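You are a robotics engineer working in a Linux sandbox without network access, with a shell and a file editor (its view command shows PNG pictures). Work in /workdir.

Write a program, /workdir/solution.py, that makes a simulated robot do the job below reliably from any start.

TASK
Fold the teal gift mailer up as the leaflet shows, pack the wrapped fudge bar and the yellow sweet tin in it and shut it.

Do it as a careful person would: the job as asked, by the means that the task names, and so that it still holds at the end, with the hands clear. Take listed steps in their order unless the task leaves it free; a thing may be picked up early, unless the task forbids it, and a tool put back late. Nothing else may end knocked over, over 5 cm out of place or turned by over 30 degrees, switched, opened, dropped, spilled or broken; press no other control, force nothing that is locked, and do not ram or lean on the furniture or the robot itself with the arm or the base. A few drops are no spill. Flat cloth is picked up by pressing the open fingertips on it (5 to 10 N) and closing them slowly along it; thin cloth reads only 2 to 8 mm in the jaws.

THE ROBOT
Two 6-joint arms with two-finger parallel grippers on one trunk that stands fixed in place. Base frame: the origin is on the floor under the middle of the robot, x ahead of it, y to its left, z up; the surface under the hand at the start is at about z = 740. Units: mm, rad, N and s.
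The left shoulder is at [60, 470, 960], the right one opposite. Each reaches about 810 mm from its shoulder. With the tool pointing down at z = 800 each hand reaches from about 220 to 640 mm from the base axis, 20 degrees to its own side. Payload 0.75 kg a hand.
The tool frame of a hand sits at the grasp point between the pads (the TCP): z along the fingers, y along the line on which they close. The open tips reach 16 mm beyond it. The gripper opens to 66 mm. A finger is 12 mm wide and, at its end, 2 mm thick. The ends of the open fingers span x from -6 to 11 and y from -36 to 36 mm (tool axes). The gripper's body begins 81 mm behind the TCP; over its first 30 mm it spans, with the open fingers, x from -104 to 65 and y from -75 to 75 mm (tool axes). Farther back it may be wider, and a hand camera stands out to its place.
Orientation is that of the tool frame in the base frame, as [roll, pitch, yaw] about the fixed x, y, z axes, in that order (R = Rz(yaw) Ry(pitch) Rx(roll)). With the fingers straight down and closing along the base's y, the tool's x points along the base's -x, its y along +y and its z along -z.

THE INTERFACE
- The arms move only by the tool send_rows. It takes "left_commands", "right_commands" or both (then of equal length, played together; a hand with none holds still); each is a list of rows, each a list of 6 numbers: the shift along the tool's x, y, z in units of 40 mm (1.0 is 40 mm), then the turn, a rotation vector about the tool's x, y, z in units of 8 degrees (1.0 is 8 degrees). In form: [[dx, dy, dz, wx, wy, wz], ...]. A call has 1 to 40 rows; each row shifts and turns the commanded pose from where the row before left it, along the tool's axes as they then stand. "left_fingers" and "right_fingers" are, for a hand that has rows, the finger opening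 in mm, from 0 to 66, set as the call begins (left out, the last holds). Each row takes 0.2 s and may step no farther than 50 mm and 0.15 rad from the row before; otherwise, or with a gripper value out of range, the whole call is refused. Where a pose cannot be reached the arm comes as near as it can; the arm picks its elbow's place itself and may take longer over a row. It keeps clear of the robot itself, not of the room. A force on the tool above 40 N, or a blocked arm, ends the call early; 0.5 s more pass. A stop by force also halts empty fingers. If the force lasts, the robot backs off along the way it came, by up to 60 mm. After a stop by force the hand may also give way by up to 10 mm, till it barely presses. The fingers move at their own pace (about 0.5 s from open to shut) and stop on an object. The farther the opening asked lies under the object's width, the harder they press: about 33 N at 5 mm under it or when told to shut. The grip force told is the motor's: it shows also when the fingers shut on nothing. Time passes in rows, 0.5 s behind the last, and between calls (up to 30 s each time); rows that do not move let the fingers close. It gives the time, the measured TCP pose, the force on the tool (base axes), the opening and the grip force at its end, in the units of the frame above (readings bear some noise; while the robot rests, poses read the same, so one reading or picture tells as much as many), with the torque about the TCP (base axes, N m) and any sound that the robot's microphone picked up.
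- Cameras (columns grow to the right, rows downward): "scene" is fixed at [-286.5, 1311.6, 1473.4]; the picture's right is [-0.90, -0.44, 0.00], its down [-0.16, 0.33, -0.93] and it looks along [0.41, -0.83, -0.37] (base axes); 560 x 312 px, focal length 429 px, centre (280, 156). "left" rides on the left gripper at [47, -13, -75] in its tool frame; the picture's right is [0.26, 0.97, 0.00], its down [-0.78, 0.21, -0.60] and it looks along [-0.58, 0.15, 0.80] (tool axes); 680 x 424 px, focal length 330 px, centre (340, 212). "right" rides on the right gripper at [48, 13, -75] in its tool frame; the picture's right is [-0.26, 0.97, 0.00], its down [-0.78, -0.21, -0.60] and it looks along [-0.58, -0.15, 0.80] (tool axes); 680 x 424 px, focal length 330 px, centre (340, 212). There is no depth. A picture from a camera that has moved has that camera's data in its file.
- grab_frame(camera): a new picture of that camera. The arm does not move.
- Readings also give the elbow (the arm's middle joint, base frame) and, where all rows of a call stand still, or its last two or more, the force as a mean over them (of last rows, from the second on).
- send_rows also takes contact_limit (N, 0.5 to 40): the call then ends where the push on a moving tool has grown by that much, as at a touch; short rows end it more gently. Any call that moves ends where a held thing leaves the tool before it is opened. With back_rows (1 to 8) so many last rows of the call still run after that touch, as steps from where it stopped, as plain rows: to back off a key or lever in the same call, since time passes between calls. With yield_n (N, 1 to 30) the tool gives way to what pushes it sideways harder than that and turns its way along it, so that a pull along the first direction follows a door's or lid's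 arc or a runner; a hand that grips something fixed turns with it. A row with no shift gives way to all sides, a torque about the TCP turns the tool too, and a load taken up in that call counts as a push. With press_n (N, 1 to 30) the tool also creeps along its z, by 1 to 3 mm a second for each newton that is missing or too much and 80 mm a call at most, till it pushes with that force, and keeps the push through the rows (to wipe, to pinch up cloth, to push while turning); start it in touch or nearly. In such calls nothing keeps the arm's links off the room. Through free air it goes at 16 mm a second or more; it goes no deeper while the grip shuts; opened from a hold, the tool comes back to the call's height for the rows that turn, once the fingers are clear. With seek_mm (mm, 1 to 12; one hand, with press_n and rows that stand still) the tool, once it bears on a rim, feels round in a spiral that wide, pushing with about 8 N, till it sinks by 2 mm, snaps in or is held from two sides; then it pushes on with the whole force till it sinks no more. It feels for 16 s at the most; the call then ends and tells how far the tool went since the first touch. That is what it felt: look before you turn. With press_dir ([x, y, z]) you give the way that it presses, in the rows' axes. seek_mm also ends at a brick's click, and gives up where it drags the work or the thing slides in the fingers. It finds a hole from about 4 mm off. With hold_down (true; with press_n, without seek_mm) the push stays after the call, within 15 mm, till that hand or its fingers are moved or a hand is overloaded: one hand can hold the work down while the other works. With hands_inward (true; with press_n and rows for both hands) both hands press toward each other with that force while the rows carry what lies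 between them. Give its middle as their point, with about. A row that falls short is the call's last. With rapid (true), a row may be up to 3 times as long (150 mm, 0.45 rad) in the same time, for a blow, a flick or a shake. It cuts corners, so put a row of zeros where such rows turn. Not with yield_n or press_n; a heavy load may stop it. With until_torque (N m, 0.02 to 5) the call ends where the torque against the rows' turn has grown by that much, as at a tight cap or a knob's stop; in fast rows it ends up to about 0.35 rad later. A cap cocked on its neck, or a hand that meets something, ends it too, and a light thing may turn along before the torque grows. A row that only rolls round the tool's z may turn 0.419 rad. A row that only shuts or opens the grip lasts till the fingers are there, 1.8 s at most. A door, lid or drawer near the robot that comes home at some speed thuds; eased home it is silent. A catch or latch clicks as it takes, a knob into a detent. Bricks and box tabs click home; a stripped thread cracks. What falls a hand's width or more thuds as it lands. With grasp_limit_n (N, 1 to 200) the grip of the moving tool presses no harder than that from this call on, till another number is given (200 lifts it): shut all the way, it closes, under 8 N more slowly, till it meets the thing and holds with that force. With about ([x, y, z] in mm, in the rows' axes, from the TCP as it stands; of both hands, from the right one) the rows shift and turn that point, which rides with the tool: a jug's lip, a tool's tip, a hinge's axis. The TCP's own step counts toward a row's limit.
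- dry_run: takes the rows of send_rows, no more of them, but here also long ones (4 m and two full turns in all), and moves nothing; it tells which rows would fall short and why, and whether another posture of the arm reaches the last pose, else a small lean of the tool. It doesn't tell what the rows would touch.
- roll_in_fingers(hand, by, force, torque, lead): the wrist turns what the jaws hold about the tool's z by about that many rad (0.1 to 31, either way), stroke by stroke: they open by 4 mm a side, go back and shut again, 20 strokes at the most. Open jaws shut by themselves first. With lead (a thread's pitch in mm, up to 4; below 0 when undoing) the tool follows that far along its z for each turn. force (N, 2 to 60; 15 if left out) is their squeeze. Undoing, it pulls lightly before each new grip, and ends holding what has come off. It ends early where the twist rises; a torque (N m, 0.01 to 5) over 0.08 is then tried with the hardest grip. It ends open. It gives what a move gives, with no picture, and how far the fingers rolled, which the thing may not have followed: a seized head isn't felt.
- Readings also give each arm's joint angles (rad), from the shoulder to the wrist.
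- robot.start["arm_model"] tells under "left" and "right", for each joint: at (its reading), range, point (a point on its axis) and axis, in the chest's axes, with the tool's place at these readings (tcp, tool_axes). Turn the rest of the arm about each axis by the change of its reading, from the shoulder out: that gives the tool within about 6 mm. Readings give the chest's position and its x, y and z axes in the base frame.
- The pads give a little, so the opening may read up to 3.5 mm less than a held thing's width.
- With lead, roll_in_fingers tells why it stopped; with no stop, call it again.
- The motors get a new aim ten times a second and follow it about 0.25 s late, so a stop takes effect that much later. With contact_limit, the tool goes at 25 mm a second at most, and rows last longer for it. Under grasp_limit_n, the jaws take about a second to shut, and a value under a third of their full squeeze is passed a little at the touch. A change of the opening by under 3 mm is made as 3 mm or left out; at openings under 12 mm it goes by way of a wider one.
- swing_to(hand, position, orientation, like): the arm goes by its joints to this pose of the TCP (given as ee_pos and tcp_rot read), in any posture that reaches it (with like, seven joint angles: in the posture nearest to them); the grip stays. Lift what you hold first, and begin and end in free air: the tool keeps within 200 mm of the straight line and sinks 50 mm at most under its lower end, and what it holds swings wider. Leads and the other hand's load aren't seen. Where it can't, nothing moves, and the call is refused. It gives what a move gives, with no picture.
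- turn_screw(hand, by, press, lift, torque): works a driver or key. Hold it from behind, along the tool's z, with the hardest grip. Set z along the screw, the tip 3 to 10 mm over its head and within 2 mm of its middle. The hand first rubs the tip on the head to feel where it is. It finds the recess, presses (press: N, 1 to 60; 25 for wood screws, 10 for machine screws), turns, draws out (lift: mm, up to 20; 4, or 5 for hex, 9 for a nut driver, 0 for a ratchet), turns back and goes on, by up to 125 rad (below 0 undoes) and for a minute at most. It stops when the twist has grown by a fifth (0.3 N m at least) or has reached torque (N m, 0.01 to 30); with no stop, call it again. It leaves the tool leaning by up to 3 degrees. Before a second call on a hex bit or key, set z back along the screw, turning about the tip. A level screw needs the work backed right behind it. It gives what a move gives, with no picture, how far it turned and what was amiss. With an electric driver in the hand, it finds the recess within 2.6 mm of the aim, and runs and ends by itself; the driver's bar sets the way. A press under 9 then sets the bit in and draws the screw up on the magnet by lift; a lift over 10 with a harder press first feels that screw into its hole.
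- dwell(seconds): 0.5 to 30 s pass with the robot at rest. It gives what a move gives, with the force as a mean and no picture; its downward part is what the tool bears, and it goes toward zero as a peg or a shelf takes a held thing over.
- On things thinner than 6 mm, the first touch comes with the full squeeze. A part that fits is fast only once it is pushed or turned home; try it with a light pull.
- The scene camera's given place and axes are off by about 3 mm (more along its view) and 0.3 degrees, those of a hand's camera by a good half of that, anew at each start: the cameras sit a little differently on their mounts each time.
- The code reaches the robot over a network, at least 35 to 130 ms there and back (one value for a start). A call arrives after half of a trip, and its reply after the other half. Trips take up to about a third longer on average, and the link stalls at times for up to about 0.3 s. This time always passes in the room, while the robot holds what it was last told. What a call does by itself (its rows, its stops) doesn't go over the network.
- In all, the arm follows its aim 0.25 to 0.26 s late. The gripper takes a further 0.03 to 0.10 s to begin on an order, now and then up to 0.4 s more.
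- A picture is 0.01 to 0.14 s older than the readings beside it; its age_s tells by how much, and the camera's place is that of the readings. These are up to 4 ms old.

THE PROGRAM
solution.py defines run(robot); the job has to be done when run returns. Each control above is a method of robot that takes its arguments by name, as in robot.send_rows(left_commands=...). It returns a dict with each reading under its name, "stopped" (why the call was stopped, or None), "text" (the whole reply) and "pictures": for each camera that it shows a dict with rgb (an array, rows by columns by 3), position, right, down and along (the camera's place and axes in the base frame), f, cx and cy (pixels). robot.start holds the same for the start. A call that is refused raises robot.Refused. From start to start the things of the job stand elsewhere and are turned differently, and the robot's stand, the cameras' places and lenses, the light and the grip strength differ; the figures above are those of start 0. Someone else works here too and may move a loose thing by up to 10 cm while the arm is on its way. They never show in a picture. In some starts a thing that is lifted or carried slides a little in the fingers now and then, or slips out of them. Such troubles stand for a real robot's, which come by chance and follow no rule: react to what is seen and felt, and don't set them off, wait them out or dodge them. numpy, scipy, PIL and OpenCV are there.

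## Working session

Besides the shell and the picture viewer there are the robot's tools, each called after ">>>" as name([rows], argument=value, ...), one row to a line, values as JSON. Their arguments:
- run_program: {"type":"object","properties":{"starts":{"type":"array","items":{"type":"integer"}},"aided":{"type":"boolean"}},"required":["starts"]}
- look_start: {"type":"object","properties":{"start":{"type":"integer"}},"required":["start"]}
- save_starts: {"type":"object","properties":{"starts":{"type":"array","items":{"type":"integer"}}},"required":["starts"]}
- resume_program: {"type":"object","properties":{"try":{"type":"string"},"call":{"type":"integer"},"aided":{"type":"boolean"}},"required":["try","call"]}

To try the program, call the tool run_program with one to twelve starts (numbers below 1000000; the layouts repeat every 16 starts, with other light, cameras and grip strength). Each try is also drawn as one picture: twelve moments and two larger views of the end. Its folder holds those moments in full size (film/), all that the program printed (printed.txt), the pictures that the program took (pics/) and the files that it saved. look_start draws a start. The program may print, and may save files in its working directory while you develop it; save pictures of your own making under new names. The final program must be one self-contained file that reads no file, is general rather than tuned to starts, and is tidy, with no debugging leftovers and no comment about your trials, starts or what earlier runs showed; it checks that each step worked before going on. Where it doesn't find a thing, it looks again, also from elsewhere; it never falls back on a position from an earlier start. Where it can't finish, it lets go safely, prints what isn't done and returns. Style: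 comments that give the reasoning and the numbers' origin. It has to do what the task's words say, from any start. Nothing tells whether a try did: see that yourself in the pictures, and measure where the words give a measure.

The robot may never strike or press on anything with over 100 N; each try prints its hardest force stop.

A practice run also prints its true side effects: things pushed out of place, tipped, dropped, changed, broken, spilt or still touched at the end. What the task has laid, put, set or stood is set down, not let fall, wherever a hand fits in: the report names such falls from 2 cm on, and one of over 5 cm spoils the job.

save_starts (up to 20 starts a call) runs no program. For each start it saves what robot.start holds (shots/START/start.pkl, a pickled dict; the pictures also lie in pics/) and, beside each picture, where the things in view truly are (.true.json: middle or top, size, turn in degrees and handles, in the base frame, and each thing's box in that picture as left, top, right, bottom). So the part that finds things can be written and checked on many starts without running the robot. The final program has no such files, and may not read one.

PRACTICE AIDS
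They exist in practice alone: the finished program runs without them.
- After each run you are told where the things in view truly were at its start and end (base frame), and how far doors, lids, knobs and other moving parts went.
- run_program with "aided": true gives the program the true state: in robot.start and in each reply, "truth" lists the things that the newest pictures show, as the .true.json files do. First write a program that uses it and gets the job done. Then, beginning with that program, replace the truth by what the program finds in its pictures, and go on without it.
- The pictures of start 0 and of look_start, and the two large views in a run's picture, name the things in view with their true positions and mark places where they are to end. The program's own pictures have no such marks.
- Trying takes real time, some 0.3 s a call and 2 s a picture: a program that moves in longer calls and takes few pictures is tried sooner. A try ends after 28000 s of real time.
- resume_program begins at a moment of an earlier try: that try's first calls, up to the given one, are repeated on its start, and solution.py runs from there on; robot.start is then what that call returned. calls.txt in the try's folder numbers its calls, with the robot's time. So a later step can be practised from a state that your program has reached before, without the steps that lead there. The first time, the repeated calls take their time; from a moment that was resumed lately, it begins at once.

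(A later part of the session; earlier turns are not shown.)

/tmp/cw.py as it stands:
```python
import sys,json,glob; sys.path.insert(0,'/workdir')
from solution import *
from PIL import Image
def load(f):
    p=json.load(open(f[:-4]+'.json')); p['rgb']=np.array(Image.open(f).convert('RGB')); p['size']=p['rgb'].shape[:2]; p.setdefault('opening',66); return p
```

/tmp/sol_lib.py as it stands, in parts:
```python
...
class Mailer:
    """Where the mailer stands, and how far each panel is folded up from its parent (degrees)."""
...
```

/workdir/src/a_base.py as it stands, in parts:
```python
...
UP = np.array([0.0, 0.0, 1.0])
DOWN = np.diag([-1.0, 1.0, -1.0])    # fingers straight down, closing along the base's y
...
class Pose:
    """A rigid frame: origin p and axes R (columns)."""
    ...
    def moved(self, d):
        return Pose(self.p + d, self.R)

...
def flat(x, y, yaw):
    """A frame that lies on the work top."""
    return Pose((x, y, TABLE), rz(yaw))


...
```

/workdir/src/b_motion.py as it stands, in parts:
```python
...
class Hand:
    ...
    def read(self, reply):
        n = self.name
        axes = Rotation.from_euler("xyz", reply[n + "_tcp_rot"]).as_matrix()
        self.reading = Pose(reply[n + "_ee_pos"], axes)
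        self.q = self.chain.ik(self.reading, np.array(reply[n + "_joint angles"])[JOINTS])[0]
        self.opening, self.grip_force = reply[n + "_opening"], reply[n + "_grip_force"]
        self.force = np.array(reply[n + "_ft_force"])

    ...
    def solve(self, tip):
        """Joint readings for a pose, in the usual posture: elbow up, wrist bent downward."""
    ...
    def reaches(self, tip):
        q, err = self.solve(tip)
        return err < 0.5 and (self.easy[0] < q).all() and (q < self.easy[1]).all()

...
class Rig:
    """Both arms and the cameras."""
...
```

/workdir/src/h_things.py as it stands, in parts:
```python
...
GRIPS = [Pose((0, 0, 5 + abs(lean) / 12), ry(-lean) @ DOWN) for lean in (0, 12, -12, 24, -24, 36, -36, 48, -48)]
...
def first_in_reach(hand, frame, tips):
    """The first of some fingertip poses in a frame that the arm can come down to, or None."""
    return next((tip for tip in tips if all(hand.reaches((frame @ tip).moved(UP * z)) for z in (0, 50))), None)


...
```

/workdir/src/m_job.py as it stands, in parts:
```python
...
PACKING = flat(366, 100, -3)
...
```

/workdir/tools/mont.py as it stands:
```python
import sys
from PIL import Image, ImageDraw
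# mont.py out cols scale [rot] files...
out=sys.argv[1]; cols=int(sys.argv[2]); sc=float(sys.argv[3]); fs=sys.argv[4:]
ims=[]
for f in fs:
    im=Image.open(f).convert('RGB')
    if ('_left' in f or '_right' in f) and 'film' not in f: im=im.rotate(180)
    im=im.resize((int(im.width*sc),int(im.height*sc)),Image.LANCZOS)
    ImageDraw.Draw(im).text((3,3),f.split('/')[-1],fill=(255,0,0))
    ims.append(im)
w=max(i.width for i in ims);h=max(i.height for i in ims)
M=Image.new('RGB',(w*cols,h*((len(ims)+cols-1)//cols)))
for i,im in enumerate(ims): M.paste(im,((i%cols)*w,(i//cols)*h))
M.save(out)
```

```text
truly, at the end (base frame, mm): teal gift mailer middle [371.0, 89.0, 741.0], turned -92.0 degrees; wrapped fudge bar middle [252.0, 359.0, 749.0], turned 0.0 degrees; teal gift mailer inside top [375.0, 89.0, 743.0], turned -92.0 degrees; yellow sweet tin middle [395.0, 65.0, 752.0], turned -92.0 degrees; teal gift mailer left lid wing middle [452.0, 186.0, 849.0], turned to 0.1 degrees (shut 90.0, open 0.0); teal gift mailer tuck flap middle [479.0, 86.0, 921.0], turned to 13.5 degrees (shut 90.0, open 0.0); teal gift mailer left wall top middle [374.0, 174.0, 803.0], turned to 90.3 degrees (shut 90.0, open 0.0); teal gift mailer lid middle [449.0, 87.0, 849.0], turned to -25.9 degrees (shut 90.0, open 0.0); teal gift mailer left outer wall middle [374.0, 178.0, 772.0], turned to 89.5 degrees (shut 90.0, open 0.0); teal gift mailer left inner wall middle [374.0, 171.0, 773.0], turned to 89.0 degrees (shut 90.0, open 0.0); teal gift mailer front wall middle [317.0, 91.0, 772.0], turned to 89.0 degrees (shut 90.0, open 0.0); teal gift mailer back wall middle [425.0, 88.0, 772.0], turned to 89.1 degrees (shut 90.0, open 0.0); teal gift mailer right wall top middle [369.0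, 4.0, 803.0], turned to 88.5 degrees (shut 90.0, open 0.0); teal gift mailer right lid wing middle [447.0, -12.0, 849.0], turned to -0.7 degrees (shut 90.0, open 0.0); leaflet middle [540.0, -551.0, 873.0], turned -101.0 degrees
truly, parts that move: teal gift mailer right back ear turns from 90 (shut) to 0 (open) degrees: 0 at the start, -31.3 to 157 on the way, 89.5 at the end; teal gift mailer back wall turns from 90 (shut) to 0 (open) degrees: -0 at the start, -0 to 149.7 on the way, 89.1 at the end; teal gift mailer right lid wing turns from 90 (shut) to 0 (open) degrees: 0 at the start, -3.7 to 0.1 on the way, -0.7 at the end; teal gift mailer right outer wall turns from 90 (shut) to 0 (open) degrees: -0 at the start, -0 to 90.4 on the way, 89.5 at the end; teal gift mailer lid turns from 90 (shut) to 0 (open) degrees: -0 at the start, -57 to 11 on the way, -25.9 at the end; teal gift mailer right wall top turns from 90 (shut) to 0 (open) degrees: 0 at the start, -0.1 to 96.2 on the way, 88.5 at the end; teal gift mailer right inner wall turns from 90 (shut) to 0 (open) degrees: 0 at the start, 0 to 110.3 on the way, 90.8 at the end; teal gift mailer right front ear turns from 90 (shut) to 0 (open) degrees: -0 at the start, -38 to 155.1 on the way, 89.5 at the end
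Stopped, as the fudge bar could not be packed. Not done: packing; shutting the lid.

start 140: the program ran to its end; ended at 1138 s after 502 calls; force stops 0; side effects: none; picture: runs/097_start140/film.png
truly, at the start (base frame, mm): teal gift mailer middle [349.0, -175.0, 741.0], turned -76.0 degrees; wrapped fudge bar middle [269.0, 102.0, 749.0], turned 1.0 degrees; teal gift mailer inside top [352.0, -174.0, 743.0], turned -76.0 degrees; yellow sweet tin middle [557.0, 113.0, 749.0], turned -1.0 degrees; teal gift mailer left inner wall middle [302.0, 6.0, 741.0], turned to 0.0 degrees (shut 90.0, open 0.0); teal gift mailer right outer wall middle [378.0, -290.0, 741.0], turned to -0.0 degrees (shut 90.0, open 0.0); teal gift mailer right wall top middle [386.0, -323.0, 741.0], turned to 0.0 degrees (shut 90.0, open 0.0); teal gift mailer left wall top middle [311.0, -27.0, 741.0], turned to 0.0 degrees (shut 90.0, open 0.0); teal gift mailer right back ear middle [455.0, -259.0, 741.0], turned to 0.0 degrees (shut 90.0, open 0.0); teal gift mailer right front ear middle [295.0, -300.0, 741.0], turned to -0.0 degrees (shut 90.0, open 0.0); teal gift mailer right inner wall middle [395.0, -355.0, 741.0], turned to 0.0 degrees (shut 90.0, open 0.0); teal gift mailer left outer wall middle [319.0, -59.0, 741.0], turned to -0.0 degrees (shut 90.0, open 0.0); teal gift mailer back wall middle [430.0, -154.0, 741.0], turned to -0.0 degrees (shut 90.0, open 0.0); teal gift mailer front wall middle [267.0, -196.0, 741.0], turned to 0.0 degrees (shut 90.0, open 0.0); teal gift mailer left front ear middle [242.0, -90.0, 741.0], turned to -0.0 degrees (shut 90.0, open 0.0); teal gift mailer left back ear middle [402.0, -49.0, 741.0], turned to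 0.0 degrees (shut 90.0, open 0.0)
truly, at the end (base frame, mm): teal gift mailer middle [362.0, 106.0, 741.0], turned -92.0 degrees; teal gift mailer left wall top middle [365.0, 191.0, 803.0], turned to 86.9 degrees (shut 90.0, open 0.0); teal gift mailer left lid wing middle [366.0, 182.0, 778.0], turned to 92.9 degrees (shut 90.0, open 0.0); teal gift mailer lid middle [363.0, 106.0, 800.0], turned to 91.4 degrees (shut 90.0, open 0.0); teal gift mailer left outer wall middle [365.0, 194.0, 772.0], turned to 89.6 degrees (shut 90.0, open 0.0); teal gift mailer left inner wall middle [365.0, 187.0, 773.0], turned to 92.4 degrees (shut 90.0, open 0.0); teal gift mailer front wall middle [308.0, 107.0, 772.0], turned to 89.2 degrees (shut 90.0, open 0.0); teal gift mailer tuck flap middle [311.0, 107.0, 771.0], turned to 88.2 degrees (shut 90.0, open 0.0); teal gift mailer back wall middle [415.0, 104.0, 772.0], turned to 91.2 degrees (shut 90.0, open 0.0); teal gift mailer right wall top middle [360.0, 21.0, 803.0], turned to 89.3 degrees (shut 90.0, open 0.0); teal gift mailer right inner wall middle [360.0, 24.0, 773.0], turned to 90.1 degrees (shut 90.0, open 0.0); teal gift mailer right outer wall middle [360.0, 17.0, 772.0], turned to 89.5 degrees (shut 90.0, open 0.0); leaflet middle [621.0, -557.0, 873.0], turned -91.0 degrees
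truly, parts that move: teal gift mailer left inner wall turns from 90 (shut) to 0 (open) degrees: 0 at the start, -0.1 to 117.5 on the way, 92.4 at the end; teal gift mailer right outer wall turns from 90 (shut) to 0 (open) degrees: -0 at the start, -0 to 90.4 on the way, 89.5 at the end; teal gift mailer right wall top turns from 90 (shut) to 0 (open) degrees: 0 at the start, 0 to 97.4 on the way, 89.3 at the end; teal gift mailer left wall top turns from 90 (shut) to 0 (open) degrees: 0 at the start, 0 to 99.7 on the way, 86.9 at the end; teal gift mailer right back ear turns from 90 (shut) to 0 (open) degrees: 0 at the start, -32.1 to 155 on the way, 89.5 at the end; teal gift mailer right front ear turns from 90 (shut) to 0 (open) degrees: -0 at the start, -49.8 to 156.5 on the way, 89.5 at the end; teal gift mailer right inner wall turns from 90 (shut) to 0 (open) degrees: 0 at the start, 0 to 118 on the way, 90.1 at the end; teal gift mailer left outer wall turns from 90 (shut) to 0 (open) degrees: -0 at the start, -0 to 90.4 on the way, 89.6 at the end
The mailer is folded, packed and shut.

start 141: the program ran to its end; ended at 1115 s after 494 calls; force stops 0; side effects: none; picture: runs/097_start141/film.png
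truly, at the start (base frame, mm): teal gift mailer middle [327.0, -157.0, 741.0], turned -77.0 degrees; wrapped fudge bar middle [303.0, 149.0, 749.0], turned 3.0 degrees; teal gift mailer inside top [331.0, -156.0, 743.0], turned -77.0 degrees; yellow sweet tin middle [497.0, 104.0, 749.0], turned 19.0 degrees; teal gift mailer right outer wall middle [354.0, -273.0, 741.0], turned to -0.0 degrees (shut 90.0, open 0.0); teal gift mailer right back ear middle [432.0, -244.0, 741.0], turned to 0.0 degrees (shut 90.0, open 0.0); teal gift mailer back wall middle [409.0, -138.0, 741.0], turned to -0.0 degrees (shut 90.0, open 0.0); teal gift mailer right wall top middle [361.0, -306.0, 741.0], turned to 0.0 degrees (shut 90.0, open 0.0); teal gift mailer right front ear middle [271.0, -281.0, 741.0], turned to -0.0 degrees (shut 90.0, open 0.0); teal gift mailer front wall middle [245.0, -176.0, 741.0], turned to 0.0 degrees (shut 90.0, open 0.0); teal gift mailer right inner wall middle [369.0, -338.0, 741.0], turned to 0.0 degrees (shut 90.0, open 0.0); teal gift mailer right lid wing middle [512.0, -216.0, 741.0], turned to 0.0 degrees (shut 90.0, open 0.0); teal gift mailer lid middle [489.0, -120.0, 741.0], turned to -0.0 degrees (shut 90.0, open 0.0); teal gift mailer left outer wall middle [300.0, -41.0, 741.0], turned to -0.0 degrees (shut 90.0, open 0.0); teal gift mailer left back ear middle [383.0, -33.0, 741.0], turned to 0.0 degrees (shut 90.0, open 0.0); teal gift mailer left front ear middle [222.0, -70.0, 741.0], turned to -0.0 degrees (shut 90.0, open 0.0)
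truly, at the end (base frame, mm): teal gift mailer middle [362.0, 96.0, 741.0], turned -92.0 degrees; teal gift mailer left wall top middle [365.0, 181.0, 803.0], turned to 88.2 degrees (shut 90.0, open 0.0); teal gift mailer left lid wing middle [366.0, 172.0, 778.0], turned to 91.0 degrees (shut 90.0, open 0.0); teal gift mailer lid middle [362.0, 96.0, 800.0], turned to 91.3 degrees (shut 90.0, open 0.0); teal gift mailer left outer wall middle [365.0, 184.0, 772.0], turned to 89.5 degrees (shut 90.0, open 0.0); teal gift mailer front wall middle [308.0, 98.0, 772.0], turned to 89.2 degrees (shut 90.0, open 0.0); teal gift mailer tuck flap middle [311.0, 98.0, 771.0], turned to 88.2 degrees (shut 90.0, open 0.0); teal gift mailer back wall middle [415.0, 94.0, 772.0], turned to 91.2 degrees (shut 90.0, open 0.0); teal gift mailer right wall top middle [358.0, 11.0, 802.0], turned to 94.9 degrees (shut 90.0, open 0.0); teal gift mailer right inner wall middle [358.0, 14.0, 772.0], turned to 85.2 degrees (shut 90.0, open 0.0); teal gift mailer right outer wall middle [358.0, 7.0, 772.0], turned to 89.6 degrees (shut 90.0, open 0.0); leaflet middle [530.0, -544.0, 873.0], turned -93.0 degrees
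truly, parts that move: teal gift mailer right outer wall turns from 90 (shut) to 0 (open) degrees: -0 at the start, -0 to 90.4 on the way, 89.6 at the end; teal gift mailer right back ear turns from 90 (shut) to 0 (open) degrees: 0 at the start, -35.9 to 156.2 on the way, 89.5 at the end; teal gift mailer back wall turns from 90 (shut) to 0 (open) degrees: -0 at the start, -0 to 150.8 on the way, 91.2 at the end; teal gift mailer right wall top turns from 90 (shut) to 0 (open) degrees: 0 at the start, -0.1 to 98.9 on the way, 94.9 at the end; teal gift mailer right front ear turns from 90 (shut) to 0 (open) degrees: -0 at the start, -47.9 to 155.1 on the way, 89.5 at the end; teal gift mailer front wall turns from 90 (shut) to 0 (open) degrees: 0 at the start, 0 to 151.9 on the way, 89.2 at the end; teal gift mailer right inner wall turns from 90 (shut) to 0 (open) degrees: 0 at the start, -0.1 to 117.8 on the way, 85.2 at the end; teal gift mailer right lid wing turns from 90 (shut) to 0 (open) degrees: 0 at the start, 0 to 172 on the way, 90.7 at the end
The mailer is folded, packed and shut.

start 142: the program ran to its end; ended at 1126 s after 504 calls; force stops 0; side effects: none; picture: runs/097_start142/film.png
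truly, at the start (base frame, mm): teal gift mailer middle [359.0, -160.0, 741.0], turned -118.0 degrees; wrapped fudge bar middle [295.0, 117.0, 749.0], turned 13.0 degrees; teal gift mailer inside top [362.0, -162.0, 743.0], turned -118.0 degrees; yellow sweet tin middle [490.0, 188.0, 749.0], turned -11.0 degrees; teal gift mailer right back ear middle [381.0, -295.0, 741.0], turned to 0.0 degrees (shut 90.0, open 0.0); teal gift mailer back wall middle [433.0, -200.0, 741.0], turned to -0.0 degrees (shut 90.0, open 0.0); teal gift mailer right outer wall middle [303.0, -265.0, 741.0], turned to -0.0 degrees (shut 90.0, open 0.0); teal gift mailer right lid wing middle [459.0, -326.0, 741.0], turned to 0.0 degrees (shut 90.0, open 0.0); teal gift mailer lid middle [506.0, -238.0, 741.0], turned to -0.0 degrees (shut 90.0, open 0.0); teal gift mailer right inner wall middle [271.0, -325.0, 741.0], turned to 0.0 degrees (shut 90.0, open 0.0); teal gift mailer right front ear middle [235.0, -217.0, 741.0], turned to -0.0 degrees (shut 90.0, open 0.0); teal gift mailer front wall middle [285.0, -121.0, 741.0], turned to 0.0 degrees (shut 90.0, open 0.0); teal gift mailer left back ear middle [482.0, -103.0, 741.0], turned to 0.0 degrees (shut 90.0, open 0.0); teal gift mailer left lid wing middle [552.0, -150.0, 741.0], turned to 0.0 degrees (shut 90.0, open 0.0); teal gift mailer left outer wall middle [414.0, -55.0, 741.0], turned to -0.0 degrees (shut 90.0, open 0.0); teal gift mailer tuck flap middle [575.0, -275.0, 741.0], turned to -0.0 degrees (shut 90.0, open 0.0)
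truly, at the end (base frame, mm): teal gift mailer left wall top middle [365.0, 180.0, 802.0], turned to 92.2 degrees (shut 90.0, open 0.0); teal gift mailer left lid wing middle [366.0, 171.0, 778.0], turned to 90.7 degrees (shut 90.0, open 0.0); teal gift mailer lid middle [363.0, 95.0, 800.0], turned to 91.4 degrees (shut 90.0, open 0.0); teal gift mailer left outer wall middle [365.0, 183.0, 772.0], turned to 89.6 degrees (shut 90.0, open 0.0); teal gift mailer left inner wall middle [365.0, 176.0, 772.0], turned to 87.2 degrees (shut 90.0, open 0.0); teal gift mailer front wall middle [309.0, 96.0, 772.0], turned to 89.2 degrees (shut 90.0, open 0.0); teal gift mailer tuck flap middle [312.0, 96.0, 771.0], turned to 88.2 degrees (shut 90.0, open 0.0); teal gift mailer back wall middle [415.0, 93.0, 772.0], turned to 91.2 degrees (shut 90.0, open 0.0); teal gift mailer right wall top middle [360.0, 9.0, 802.0], turned to 94.7 degrees (shut 90.0, open 0.0); teal gift mailer right lid wing middle [361.0, 18.0, 778.0], turned to 91.0 degrees (shut 90.0, open 0.0); teal gift mailer right inner wall middle [360.0, 13.0, 772.0], turned to 84.6 degrees (shut 90.0, open 0.0); teal gift mailer right outer wall middle [360.0, 6.0, 772.0], turned to 89.6 degrees (shut 90.0, open 0.0); leaflet middle [530.0, -603.0, 873.0], turned -98.0 degrees
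truly, parts that move: teal gift mailer right back ear turns from 90 (shut) to 0 (open) degrees: 0 at the start, -42.8 to 158.2 on the way, 89.5 at the end; teal gift mailer back wall turns from 90 (shut) to 0 (open) degrees: -0 at the start, -0 to 152.9 on the way, 91.2 at the end; teal gift mailer right outer wall turns from 90 (shut) to 0 (open) degrees: -0 at the start, -0 to 90.4 on the way, 89.6 at the end; teal gift mailer right lid wing turns from 90 (shut) to 0 (open) degrees: 0 at the start, 0 to 172 on the way, 91 at the end; teal gift mailer lid turns from 90 (shut) to 0 (open) degrees: -0 at the start, -56.6 to 91.4 on the way, 91.4 at the end; teal gift mailer right inner wall turns from 90 (shut) to 0 (open) degrees: 0 at the start, 0 to 114.4 on the way, 84.6 at the end; teal gift mailer right front ear turns from 90 (shut) to 0 (open) degrees: -0 at the start, -48.7 to 161.4 on the way, 89.5 at the end; teal gift mailer front wall turns from 90 (shut) to 0 (open) degrees: 0 at the start, 0 to 152.2 on the way, 89.2 at the end
The mailer is folded, packed and shut.

start 143: the program ran to its end; ended at 1167 s after 518 calls; force stops 0; side effects: none; picture: runs/097_start143/film.png
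truly, at the start (base frame, mm): teal gift mailer middle [388.0, -135.0, 741.0], turned -111.0 degrees; wrapped fudge bar middle [275.0, 212.0, 749.0], turned -3.0 degrees; teal gift mailer inside top [391.0, -137.0, 743.0], turned -111.0 degrees; yellow sweet tin middle [561.0, 72.0, 749.0], turned -17.0 degrees; teal gift mailer right back ear middle [425.0, -266.0, 741.0], turned to 0.0 degrees (shut 90.0, open 0.0); teal gift mailer back wall middle [466.0, -166.0, 741.0], turned to -0.0 degrees (shut 90.0, open 0.0); teal gift mailer right outer wall middle [344.0, -246.0, 741.0], turned to -0.0 degrees (shut 90.0, open 0.0); teal gift mailer right lid wing middle [507.0, -289.0, 741.0], turned to 0.0 degrees (shut 90.0, open 0.0); teal gift mailer right wall top middle [332.0, -278.0, 741.0], turned to 0.0 degrees (shut 90.0, open 0.0); teal gift mailer lid middle [543.0, -196.0, 741.0], turned to -0.0 degrees (shut 90.0, open 0.0); teal gift mailer right inner wall middle [320.0, -309.0, 741.0], turned to 0.0 degrees (shut 90.0, open 0.0); teal gift mailer right front ear middle [271.0, -206.0, 741.0], turned to -0.0 degrees (shut 90.0, open 0.0); teal gift mailer front wall middle [310.0, -105.0, 741.0], turned to 0.0 degrees (shut 90.0, open 0.0); teal gift mailer left back ear middle [504.0, -64.0, 741.0], turned to 0.0 degrees (shut 90.0, open 0.0); teal gift mailer left outer wall middle [431.0, -25.0, 741.0], turned to -0.0 degrees (shut 90.0, open 0.0); teal gift mailer left lid wing middle [579.0, -104.0, 741.0], turned to 0.0 degrees (shut 90.0, open 0.0)
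truly, at the end (base frame, mm): teal gift mailer left wall top middle [368.0, 187.0, 803.0], turned to 88.2 degrees (shut 90.0, open 0.0); teal gift mailer lid middle [364.0, 102.0, 800.0], turned to 91.3 degrees (shut 90.0, open 0.0); teal gift mailer left outer wall middle [369.0, 190.0, 772.0], turned to 89.5 degrees (shut 90.0, open 0.0); teal gift mailer left inner wall middle [368.0, 183.0, 773.0], turned to 91.1 degrees (shut 90.0, open 0.0); teal gift mailer front wall middle [310.0, 105.0, 772.0], turned to 89.2 degrees (shut 90.0, open 0.0); teal gift mailer tuck flap middle [313.0, 104.0, 771.0], turned to 88.2 degrees (shut 90.0, open 0.0); teal gift mailer back wall middle [417.0, 99.0, 772.0], turned to 91.2 degrees (shut 90.0, open 0.0); teal gift mailer right wall top middle [360.0, 17.0, 802.0], turned to 94.9 degrees (shut 90.0, open 0.0); teal gift mailer right lid wing middle [361.0, 25.0, 778.0], turned to 91.0 degrees (shut 90.0, open 0.0); teal gift mailer right inner wall middle [360.0, 20.0, 772.0], turned to 85.4 degrees (shut 90.0, open 0.0); teal gift mailer right outer wall middle [360.0, 13.0, 772.0], turned to 89.6 degrees (shut 90.0, open 0.0); leaflet middle [549.0, -580.0, 873.0], turned -98.0 degrees
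truly, parts that move: teal gift mailer right back ear turns from 90 (shut) to 0 (open) degrees: 0 at the start, -38.8 to 155.7 on the way, 89.5 at the end; teal gift mailer back wall turns from 90 (shut) to 0 (open) degrees: -0 at the start, -0 to 151.7 on the way, 91.2 at the end; teal gift mailer right outer wall turns from 90 (shut) to 0 (open) degrees: -0 at the start, -0 to 90.4 on the way, 89.6 at the end; teal gift mailer right lid wing turns from 90 (shut) to 0 (open) degrees: 0 at the start, -0.1 to 172 on the way, 91 at the end; teal gift mailer right wall top turns from 90 (shut) to 0 (open) degrees: 0 at the start, 0 to 99.3 on the way, 94.9 at the end; teal gift mailer lid turns from 90 (shut) to 0 (open) degrees: -0 at the start, -58 to 91.4 on the way, 91.3 at the end; teal gift mailer right inner wall turns from 90 (shut) to 0 (open) degrees: 0 at the start, 0 to 116.3 on the way, 85.4 at the end; teal gift mailer right front ear turns from 90 (shut) to 0 (open) degrees: -0 at the start, -34 to 152.8 on the way, 89.5 at the end
The mailer is folded, packed and shut.

start 144: the program ran to its end; ended at 1261 s after 573 calls; force stops 0; side effects: none; picture: runs/097_start144/film.png
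truly, at the start (base frame, mm): teal gift mailer middle [428.0, -168.0, 741.0], turned -125.0 degrees; wrapped fudge bar middle [351.0, 206.0, 749.0], turned 28.0 degrees; teal gift mailer inside top [431.0, -170.0, 743.0], turned -125.0 degrees; yellow sweet tin middle [446.0, 108.0, 749.0], turned 41.0 degrees; teal gift mailer right outer wall middle [359.0, -265.0, 741.0], turned to -0.0 degrees (shut 90.0, open 0.0); teal gift mailer right front ear middle [298.0, -209.0, 741.0], turned to -0.0 degrees (shut 90.0, open 0.0); teal gift mailer right wall top middle [339.0, -293.0, 741.0], turned to 0.0 degrees (shut 90.0, open 0.0); teal gift mailer front wall middle [359.0, -120.0, 741.0], turned to 0.0 degrees (shut 90.0, open 0.0); teal gift mailer right back ear middle [432.0, -304.0, 741.0], turned to 0.0 degrees (shut 90.0, open 0.0); teal gift mailer right inner wall middle [320.0, -320.0, 741.0], turned to 0.0 degrees (shut 90.0, open 0.0); teal gift mailer back wall middle [496.0, -217.0, 741.0], turned to -0.0 degrees (shut 90.0, open 0.0); teal gift mailer left front ear middle [423.0, -32.0, 741.0], turned to -0.0 degrees (shut 90.0, open 0.0); teal gift mailer left outer wall middle [497.0, -71.0, 741.0], turned to -0.0 degrees (shut 90.0, open 0.0); teal gift mailer right lid wing middle [506.0, -346.0, 741.0], turned to 0.0 degrees (shut 90.0, open 0.0); teal gift mailer lid middle [564.0, -264.0, 741.0], turned to -0.0 degrees (shut 90.0, open 0.0); teal gift mailer left back ear middle [558.0, -127.0, 741.0], turned to 0.0 degrees (shut 90.0, open 0.0)
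truly, at the end (base frame, mm): teal gift mailer middle [374.0, 96.0, 741.0], turned -93.0 degrees; teal gift mailer left wall top middle [379.0, 181.0, 803.0], turned to 86.6 degrees (shut 90.0, open 0.0); teal gift mailer left lid wing middle [379.0, 172.0, 778.0], turned to 92.0 degrees (shut 90.0, open 0.0); teal gift mailer lid middle [374.0, 96.0, 800.0], turned to 91.3 degrees (shut 90.0, open 0.0); teal gift mailer left outer wall middle [379.0, 184.0, 772.0], turned to 89.6 degrees (shut 90.0, open 0.0); teal gift mailer left inner wall middle [379.0, 177.0, 773.0], turned to 92.8 degrees (shut 90.0, open 0.0); teal gift mailer front wall middle [320.0, 99.0, 772.0], turned to 89.2 degrees (shut 90.0, open 0.0); teal gift mailer tuck flap middle [323.0, 99.0, 771.0], turned to 88.3 degrees (shut 90.0, open 0.0); teal gift mailer back wall middle [427.0, 93.0, 772.0], turned to 91.2 degrees (shut 90.0, open 0.0); teal gift mailer right wall top middle [369.0, 11.0, 802.0], turned to 94.6 degrees (shut 90.0, open 0.0); teal gift mailer right inner wall middle [370.0, 15.0, 772.0], turned to 84.7 degrees (shut 90.0, open 0.0); teal gift mailer right outer wall middle [369.0, 8.0, 772.0], turned to 89.6 degrees (shut 90.0, open 0.0); leaflet middle [580.0, -599.0, 873.0], turned -102.0 degrees
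truly, parts that move: teal gift mailer right outer wall turns from 90 (shut) to 0 (open) degrees: -0 at the start, -0.1 to 90.4 on the way, 89.6 at the end; teal gift mailer right front ear turns from 90 (shut) to 0 (open) degrees: -0 at the start, -50.8 to 151.6 on the way, 89.5 at the end; teal gift mailer right wall top turns from 90 (shut) to 0 (open) degrees: 0 at the start, -0.3 to 95.3 on the way, 94.6 at the end; teal gift mailer front wall turns from 90 (shut) to 0 (open) degrees: 0 at the start, 0 to 152.8 on the way, 89.2 at the end; teal gift mailer right back ear turns from 90 (shut) to 0 (open) degrees: 0 at the start, -28.2 to 156 on the way, 89.5 at the end; teal gift mailer right inner wall turns from 90 (shut) to 0 (open) degrees: 0 at the start, 0 to 117.3 on the way, 84.7 at the end; teal gift mailer back wall turns from 90 (shut) to 0 (open) degrees: -0 at the start, -0 to 148.7 on the way, 91.2 at the end; teal gift mailer left front ear turns from 90 (shut) to 0 (open) degrees: -0 at the start, -50.8 to 158.4 on the way, 89.5 at the end
The mailer is folded, packed and shut.

start 145: the program ran to its end; ended at 1203 s after 544 calls; force stops 0; side effects: none; picture: runs/097_start145/film.png
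truly, at the start (base frame, mm): teal gift mailer middle [369.0, -182.0, 741.0], turned -90.0 degrees; wrapped fudge bar middle [335.0, 141.0, 749.0], turned -12.0 degrees; teal gift mailer inside top [373.0, -182.0, 743.0], turned -90.0 degrees; yellow sweet tin middle [522.0, 36.0, 749.0], turned -20.0 degrees; teal gift mailer left inner wall middle [368.0, 4.0, 741.0], turned to 0.0 degrees (shut 90.0, open 0.0); teal gift mailer left wall top middle [368.0, -29.0, 741.0], turned to 0.0 degrees (shut 90.0, open 0.0); teal gift mailer front wall middle [285.0, -182.0, 741.0], turned to 0.0 degrees (shut 90.0, open 0.0); teal gift mailer left outer wall middle [368.0, -63.0, 741.0], turned to -0.0 degrees (shut 90.0, open 0.0); teal gift mailer left front ear middle [286.0, -74.0, 741.0], turned to -0.0 degrees (shut 90.0, open 0.0); teal gift mailer right front ear middle [287.0, -291.0, 741.0], turned to -0.0 degrees (shut 90.0, open 0.0); teal gift mailer left back ear middle [451.0, -73.0, 741.0], turned to 0.0 degrees (shut 90.0, open 0.0); teal gift mailer back wall middle [453.0, -181.0, 741.0], turned to -0.0 degrees (shut 90.0, open 0.0); teal gift mailer right outer wall middle [370.0, -301.0, 741.0], turned to -0.0 degrees (shut 90.0, open 0.0); teal gift mailer right wall top middle [370.0, -335.0, 741.0], turned to 0.0 degrees (shut 90.0, open 0.0); teal gift mailer right back ear middle [452.0, -290.0, 741.0], turned to 0.0 degrees (shut 90.0, open 0.0); teal gift mailer left lid wing middle [535.0, -82.0, 741.0], turned to 0.0 degrees (shut 90.0, open 0.0)
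truly, at the end (base frame, mm): teal gift mailer left wall top middle [375.0, 186.0, 802.0], turned to 92.5 degrees (shut 90.0, open 0.0); teal gift mailer lid middle [369.0, 101.0, 800.0], turned to 91.3 degrees (shut 90.0, open 0.0); teal gift mailer left lid wing middle [375.0, 178.0, 778.0], turned to 90.7 degrees (shut 90.0, open 0.0); teal gift mailer left outer wall middle [375.0, 190.0, 772.0], turned to 89.6 degrees (shut 90.0, open 0.0); teal gift mailer left inner wall middle [374.0, 183.0, 772.0], turned to 86.9 degrees (shut 90.0, open 0.0); teal gift mailer front wall middle [315.0, 105.0, 772.0], turned to 89.2 degrees (shut 90.0, open 0.0); teal gift mailer tuck flap middle [318.0, 105.0, 771.0], turned to 88.2 degrees (shut 90.0, open 0.0); teal gift mailer right wall top middle [363.0, 16.0, 802.0], turned to 93.2 degrees (shut 90.0, open 0.0); teal gift mailer back wall middle [421.0, 98.0, 772.0], turned to 91.2 degrees (shut 90.0, open 0.0); teal gift mailer right inner wall middle [363.0, 20.0, 772.0], turned to 86.1 degrees (shut 90.0, open 0.0); teal gift mailer right outer wall middle [363.0, 13.0, 772.0], turned to 89.6 degrees (shut 90.0, open 0.0); leaflet middle [553.0, -530.0, 873.0], turned -87.0 degrees
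truly, parts that move: teal gift mailer left inner wall turns from 90 (shut) to 0 (open) degrees: 0 at the start, 0 to 113 on the way, 86.9 at the end; teal gift mailer left wall top turns from 90 (shut) to 0 (open) degrees: 0 at the start, -0.2 to 99.7 on the way, 92.5 at the end; teal gift mailer front wall turns from 90 (shut) to 0 (open) degrees: 0 at the start, 0 to 152.7 on the way, 89.2 at the end; teal gift mailer left outer wall turns from 90 (shut) to 0 (open) degrees: -0 at the start, -0.2 to 90.4 on the way, 89.6 at the end; teal gift mailer left front ear turns from 90 (shut) to 0 (open) degrees: -0 at the start, -50.4 to 155.9 on the way, 89.5 at the end; teal gift mailer right front ear turns from 90 (shut) to 0 (open) degrees: -0 at the start, -50.4 to 155.3 on the way, 89.5 at the end; teal gift mailer left back ear turns from 90 (shut) to 0 (open) degrees: 0 at the start, -32.4 to 160.8 on the way, 89.5 at the end; teal gift mailer back wall turns from 90 (shut) to 0 (open) degrees: -0 at the start, -0 to 150 on the way, 91.2 at the end
The mailer is folded, packed and shut.
```

```bash
cd /workdir && ls runs/097_start139/pics | tail -50 | tr '\n' ' '; echo; grep -n "" runs/097_start139/calls.txt | sed -n '385,466p' | cut -c1-260
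```

```text
412_left.json 412_left.png 418_left.json 418_left.png 420_left.json 420_left.png 423_left.json 423_left.png 435_left.json 435_left.png 437_left.json 437_left.png 439_left.json 439_left.png 441_left.json 441_left.png 451_left.json 451_left.png 453_left.json 453_left.png 455_left.json 455_left.png 462_left.json 462_left.png 464_left.json 464_left.png 466_left.json 466_left.png 473_left.json 473_left.png 475_left.json 475_left.png 477_left.json 477_left.png 484_left.json 484_left.png 486_left.json 486_left.png 488_left.json 488_left.png 496_left.json 496_left.png 498_left.json 498_left.png 500_left.json 500_left.png 507_left.json 507_left.png 509_left.json 509_left.png 
385:385 857.6 s send_rows
386:386 857.7 s grab_frame
387:387 860.9 s send_rows
388:388 861.0 s grab_frame
389:389 864.2 s send_rows
390:390 864.2 s grab_frame
391:391 867.2 s send_rows
392:392 867.2 s grab_frame
393:393 869.9 s send_rows
394:394 870.6 s send_rows
395:395 871.6 s send_rows
396:396 873.4 s send_rows
397:397 874.1 s send_rows
398:398 875.3 s send_rows
399:399 876.2 s send_rows
400:400 879.5 s send_rows
401:401 879.5 s grab_frame
402:402 882.6 s send_rows
403:403 882.6 s grab_frame
404:404 884.2 s send_rows
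405:405 884.2 s grab_frame
406:406 885.1 s send_rows
407:407 886.1 s send_rows
408:408 886.9 s send_rows
409:409 888.0 s send_rows
410:410 889.0 s send_rows
411:411 892.2 s send_rows
412:412 892.3 s grab_frame
413:413 895.3 s send_rows
414:414 895.4 s grab_frame
415:415 896.9 s send_rows
416:416 896.9 s grab_frame
417:417 897.9 s send_rows
418:418 898.8 s send_rows
419:419 899.6 s send_rows
420:420 900.8 s send_rows
421:421 901.7 s send_rows
422:422 904.9 s send_rows
423:423 905.0 s grab_frame
424:424 908.0 s send_rows
425:425 908.1 s grab_frame
426:426 909.6 s send_rows
427:427 909.7 s grab_frame
428:428 910.6 s send_rows
429:429 911.5 s send_rows
430:430 912.3 s send_rows
431:431 913.3 s send_rows
432:432 914.2 s send_rows
433:433 917.5 s send_rows
434:434 917.5 s grab_frame
435:435 920.5 s send_rows
436:436 920.6 s grab_frame
437:437 922.1 s send_rows
438:438 922.2 s grab_frame
439:439 923.1 s send_rows
440:440 924.1 s send_rows
441:441 924.8 s send_rows
442:442 925.8 s send_rows
443:443 926.8 s send_rows
444:444 930.0 s send_rows
445:445 930.0 s grab_frame
446:446 933.1 s send_rows
447:447 933.1 s grab_frame
448:448 934.7 s send_rows
449:449 934.7 s grab_frame
450:450 935.6 s send_rows
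451:451 936.6 s send_rows
452:452 937.4 s send_rows
453:453 938.3 s send_rows
454:454 939.3 s send_rows
455:455 942.5 s send_rows
456:456 942.5 s grab_frame
457:457 945.6 s send_rows
458:458 945.6 s grab_frame
459:459 946.6 s send_rows
460:460 947.5 s send_rows
461:461 948.3 s send_rows
462:462 949.2 s send_rows
463:463 951.2 s send_rows
464:464 952.2 s send_rows
```

View /workdir/runs/097_start139/film.png

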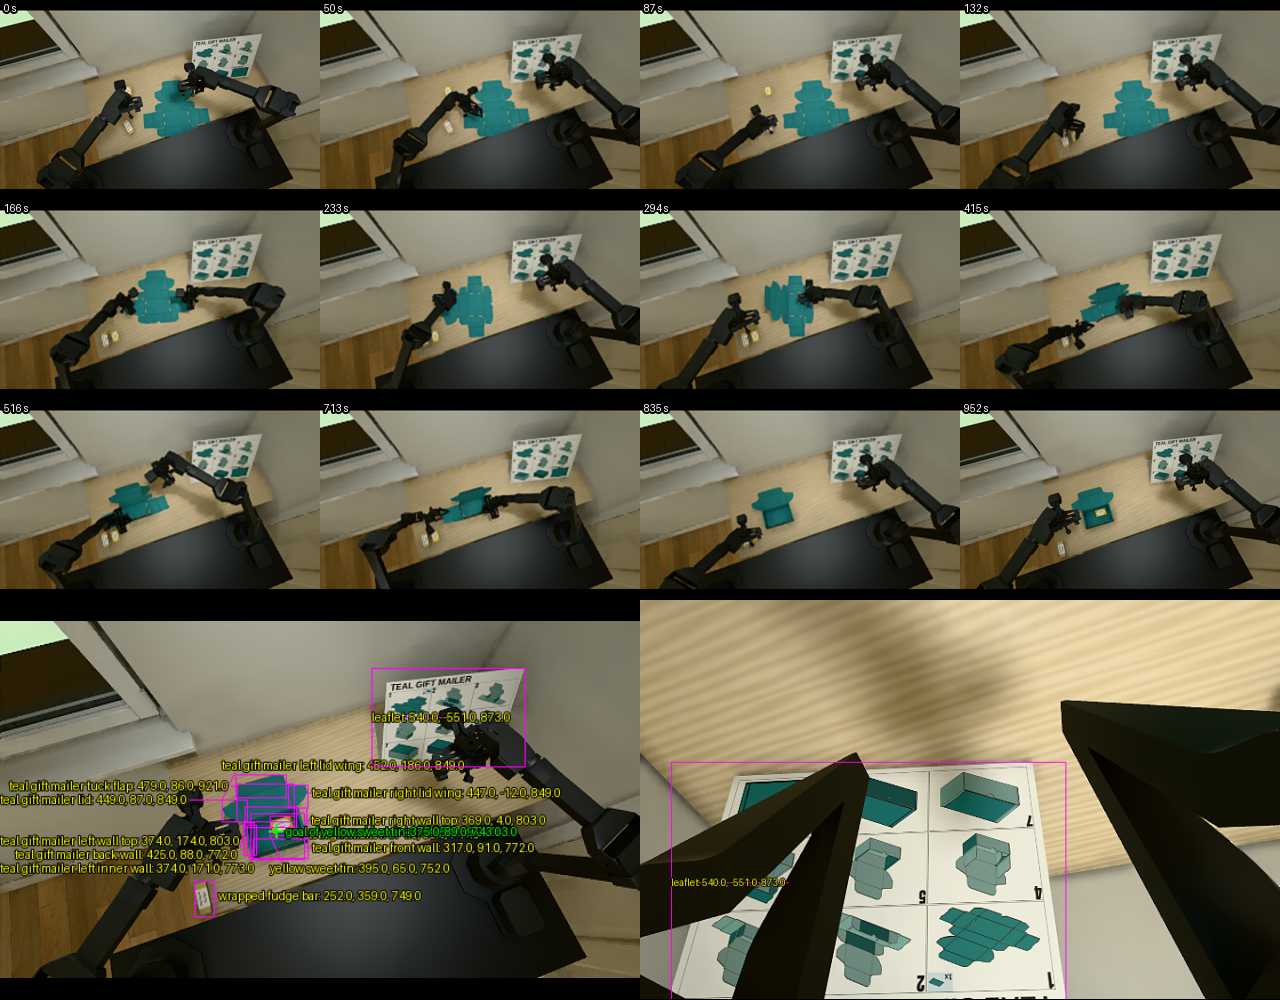

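```bash
cd /workdir && ls runs/097_start139/pics/*.png | xargs -n1 basename | tr '\n' ' '; echo; sed -n '360,385p' runs/097_start139/calls.txt; grep -v "send_rows$\|grab_frame$" runs/097_start139/calls.txt | head; cat runs/097_start139/printed.txt; cd runs/097_start139/pics; python3 /workdir/tools/mont.py /tmp/m.png 3 0.62 412_left.png 420_left.png 423_left.png 439_left.png 441_left.png 455_left.png 464_left.png 466_left.png 500_left.png
```

```text
000_left.png 000_right.png 000_scene.png 003_right.png 006_right.png 008_right.png 011_right.png 013_right.png 016_right.png 018_right.png 021_right.png 025_left.png 027_left.png 030_left.png 032_left.png 035_left.png 037_left.png 041_left.png 045_left.png 047_left.png 049_left.png 052_left.png 065_left.png 068_left.png 070_left.png 083_left.png 086_right.png 095_right.png 103_right.png 116_right.png 127_right.png 138_right.png 153_left.png 173_right.png 186_right.png 205_right.png 227_right.png 229_right.png 236_left.png 245_left.png 248_left.png 259_left.png 265_left.png 274_right.png 282_right.png 284_right.png 294_right.png 299_right.png 311_right.png 313_right.png 318_right.png 344_right.png 346_right.png 353_right.png 362_left.png 374_left.png 376_left.png 399_left.png 401_left.png 406_left.png 412_left.png 418_left.png 420_left.png 423_left.png 435_left.png 437_left.png 439_left.png 441_left.png 451_left.png 453_left.png 455_left.png 462_left.png 464_left.png 466_left.png 473_left.png 475_left.png 477_left.png 484_left.png 486_left.png 488_left.png 496_left.png 498_left.png 500_left.png 507_left.png 509_left.png 
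360 802.6 s send_rows
361 807.6 s send_rows
362 810.8 s send_rows
363 818.9 s send_rows
364 819.0 s grab_frame
365 819.8 s send_rows
366 821.1 s send_rows
367 822.5 s send_rows
368 826.3 s send_rows
369 827.9 s send_rows
370 828.0 s grab_frame
371 832.1 s send_rows
372 832.1 s grab_frame
373 835.1 s send_rows
374 835.1 s grab_frame
375 837.7 s send_rows
376 838.5 s send_rows
377 841.8 s send_rows
378 846.6 s send_rows
379 847.6 s send_rows
380 848.3 s send_rows
381 849.1 s send_rows
382 851.3 s send_rows
383 852.4 s send_rows
384 854.8 s send_rows
385 857.6 s send_rows
139 274.9 s dwell
167 339.1 s dwell
187 379.3 s dwell
Stopped, as the fudge bar could not be packed. Not done: packing; shutting the lid.
```

View /tmp/m.png

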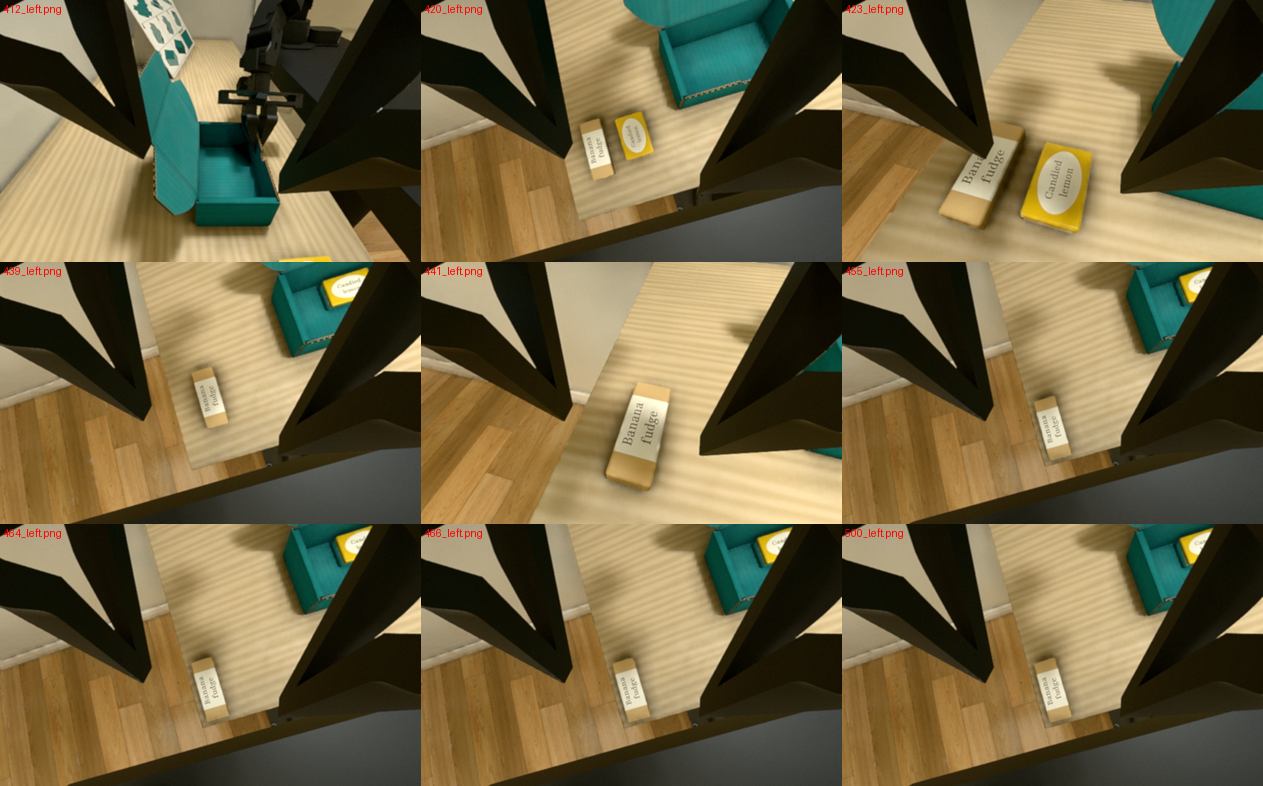

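```bash
cd /workdir && ls shots | tr '\n' ' ' && cat > /tmp/t2.py <<'EOF'
exec(open('/tmp/cw.py').read())
import pickle
class R: pass
r=R(); r.start=pickle.load(open(sorted(glob.glob('shots/*/start.pkl'))[0],'rb'))
rig=Rig(r); h=rig.left
rig.box=Mailer(PACKING,dict(front=89,back=89,lid=-26,**{})) if 0 else None
print(h.easy, h.chain.range.T, h.chain.point[1])
t=flat(252,359,0)
for g in [Pose((-14,0,6),DOWN)]+GRIPS:
    print(np.round(g.p),[ (h.reaches((t@g).moved(UP*z)), np.round(h.solve((t@g).moved(UP*z))[0],2).tolist()) for z in (0,50)], h.reaches(t@g@Pose((25,0,-80),np.eye(3))))
for yaw in (0,30,-30,60,-60,89,-89):
  print('yaw',yaw)
  for y in range(370,100,-30):
    s=''
    for x in range(220,720,20):
        t=flat(x,y,yaw)
        s+= 'P' if first_in_reach(h,t,[Pose((-14,0,6),DOWN)]) else 'g' if first_in_reach(h,t,GRIPS) else '.'
    print(y,s)
EOF
python3 /tmp/t2.py
```

```text
0 1 10 102 105 106 11 12 13 14 15 2 3 4 5 6 7 8 9 (array([-2.95433, -1.71514,  0.6    , -2.95433,  0.35   , -2.95433]), array([2.95433, 1.12173, 3.00669, 2.95433, 2.09911, 2.95433])) [[-3.05433 -1.81514  0.03491 -3.05433 -1.8326  -3.05433]
 [ 3.05433  1.22173  3.10669  3.05433  2.19911  3.05433]] [ 60.  470.  959.9]
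[-14.   0.   6.] [(np.False_, [0.55, 0.18, 2.62, 0.0, 0.34, 0.55]), (np.True_, [0.55, -0.04, 2.6, 0.0, 0.58, 0.55])] True
[0. 0. 5.] [(np.True_, [0.52, 0.2, 2.58, 0.0, 0.36, 0.52]), (np.True_, [0.52, -0.0, 2.56, 0.0, 0.59, 0.52])] True
[0. 0. 6.] [(np.False_, [0.64, 0.16, 2.71, -0.88, 0.16, 1.49]), (np.True_, [0.64, -0.09, 2.69, -0.33, 0.4, 0.93])] True
[0. 0. 6.] [(np.True_, [0.43, 0.29, 2.43, 0.15, 0.61, 0.3]), (np.True_, [0.43, 0.11, 2.42, 0.12, 0.81, 0.34])] True
[0. 0. 7.] [(np.False_, [0.8, 0.19, 2.82, -2.08, 0.34, 2.86]), (np.False_, [0.8, -0.12, 2.81, -1.1, 0.33, 1.83])] True
[0. 0. 7.] [(np.True_, [0.37, 0.4, 2.29, 0.2, 0.86, 0.21]), (np.True_, [0.37, 0.24, 2.28, 0.18, 1.02, 0.25])] True
[0. 0. 8.] [(np.False_, [1.02, 0.34, 2.89, -2.21, 0.67, -3.03]), (np.True_, [1.02, -0.05, 2.9, -1.7, 0.53, 2.64])] True
[0. 0. 8.] [(np.True_, [0.33, 0.53, 2.14, 0.22, 1.08, 0.17]), (np.True_, [0.33, 0.38, 2.14, 0.21, 1.22, 0.2])] True
[0. 0. 9.] [(np.True_, [1.27, 0.57, 2.9, -2.11, 0.97, -2.76]), (np.False_, [1.27, 0.17, 2.95, -1.85, 0.83, 3.05])] False
[0. 0. 9.] [(np.True_, [0.3, 0.67, 1.99, 0.23, 1.3, 0.14]), (np.True_, [0.3, 0.53, 2.02, 0.23, 1.42, 0.17])] True
yaw 0
370 gggPPPPPPPPPPPPPPPPPPPggg
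340 ggPPPPPPPPPPPPPPPPPPPPggg
310 PPPPPPPPPPPPPPPPPPPPPgggg
280 PPPPPPPPPPPPPPPPPPPPPgggg
250 PPPPPPPPPPPPPPPPPPPPggggg
220 PPPPPPPPPPPPPPPPPPPPggggg
190 PPPPPPPPPPPPPPPPPPPgggggg
160 PPPPPPPPPPPPPPPPPPgggggg.
130 PPPPPPPPPPPPPPPPPgggggg..
yaw 30
370 ggPPPPPPPPPPPPPPPPPPPPggg
340 gPPPPPPPPPPPPPPPPPPPPPggg
310 PPPPPPPPPPPPPPPPPPPPPgggg
280 PPPPPPPPPPPPPPPPPPPPPggg.
250 PPPPPPPPPPPPPPPPPPPPggg..
220 PPPPPPPPPPPPPPPPPPPggg...
190 PPPPPPPPPPPPPPPPPPPgg....
160 PPPPPPPPPPPPPPPPPPgg.....
130 PPPPPPPPPPPPPPPPPg.......
yaw -30
370 gggPPPPPPPPPPPPPPPPPPPggg
340 ggPPPPPPPPPPPPPPPPPPPPggg
310 gPPPPPPPPPPPPPPPPPPPPgggg
280 PPPPPPPPPPPPPPPPPPPPPgggg
250 PPPPPPPPPPPPPPPPPPPPggggg
220 PPPPPPPPPPPPPPPPPPPPggggg
190 PPPPPPPPPPPPPPPPPPPggggg.
160 PPPPPPPPPPPPPPPPPPgggggg.
130 PPPPPPPPPPPPPPPPPgggggg..
yaw 60
370 ggPPPPPPPPPPPPPPPPPPPP...
340 gPPPPPPPPPPPPPPPPPPPPg...
310 PPPPPPPPPPPPPPPPPPPPP....
280 PPPPPPPPPPPPPPPPPPPPg....
250 PPPPPPPPPPPPPPPPPPPP.....
220 PPPPPPPPPPPPPPPPPPP......
190 PPPPPPPPPPPPPPPPPP.......
160 PPPPPPPPPPPPPPPPP........
130 PPPPPPPPPPPPPPPP.........
yaw -60
370 gggPPPPPPPPPPPPPPPPPPPgg.
340 ggPPPPPPPPPPPPPPPPPPPgggg
310 gPPPPPPPPPPPPPPPPPPPPggg.
280 PPPPPPPPPPPPPPPPPPPPPggg.
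250 PPPPPPPPPPPPPPPPPPPPgggg.
220 PPPPPPPPPPPPPPPPPPPPgggg.
190 PPPPPPPPPPPPPPPPPPPggggg.
160 PPPPPPPPPPPPPPPPPPggggg..
130 PPPPPPPPPPPPPPPPPgggggg..
yaw 89
370 ggPPPPPPPPPPPPPPPPPPPg...
340 gPPPPPPPPPPPPPPPPPPPP....
310 PPPPPPPPPPPPPPPPPPPPP....
280 PPPPPPPPPPPPPPPPPPPPg....
250 PPPPPPPPPPPPPPPPPPPgg....
220 PPPPPPPPPPPPPPPPPPPg.....
190 PPPPPPPPPPPPPPPPPPgg.....
160 PPPPPPPPPPPPPPPPPggg.....
130 PPPPPPPPPPPPPPPPggg......
yaw -89
370 ggPPPPPPPPPPPPPPPPPPPP...
340 ggPPPPPPPPPPPPPPPPPPPg...
310 PPPPPPPPPPPPPPPPPPPPP....
280 PPPPPPPPPPPPPPPPPPPPg....
250 PPPPPPPPPPPPPPPPPPPPg....
220 PPPPPPPPPPPPPPPPPPPgg....
190 PPPPPPPPPPPPPPPPPPPg.....
160 PPPPPPPPPPPPPPPPPPgg.....
130 PPPPPPPPPPPPPPPPPgg......
```

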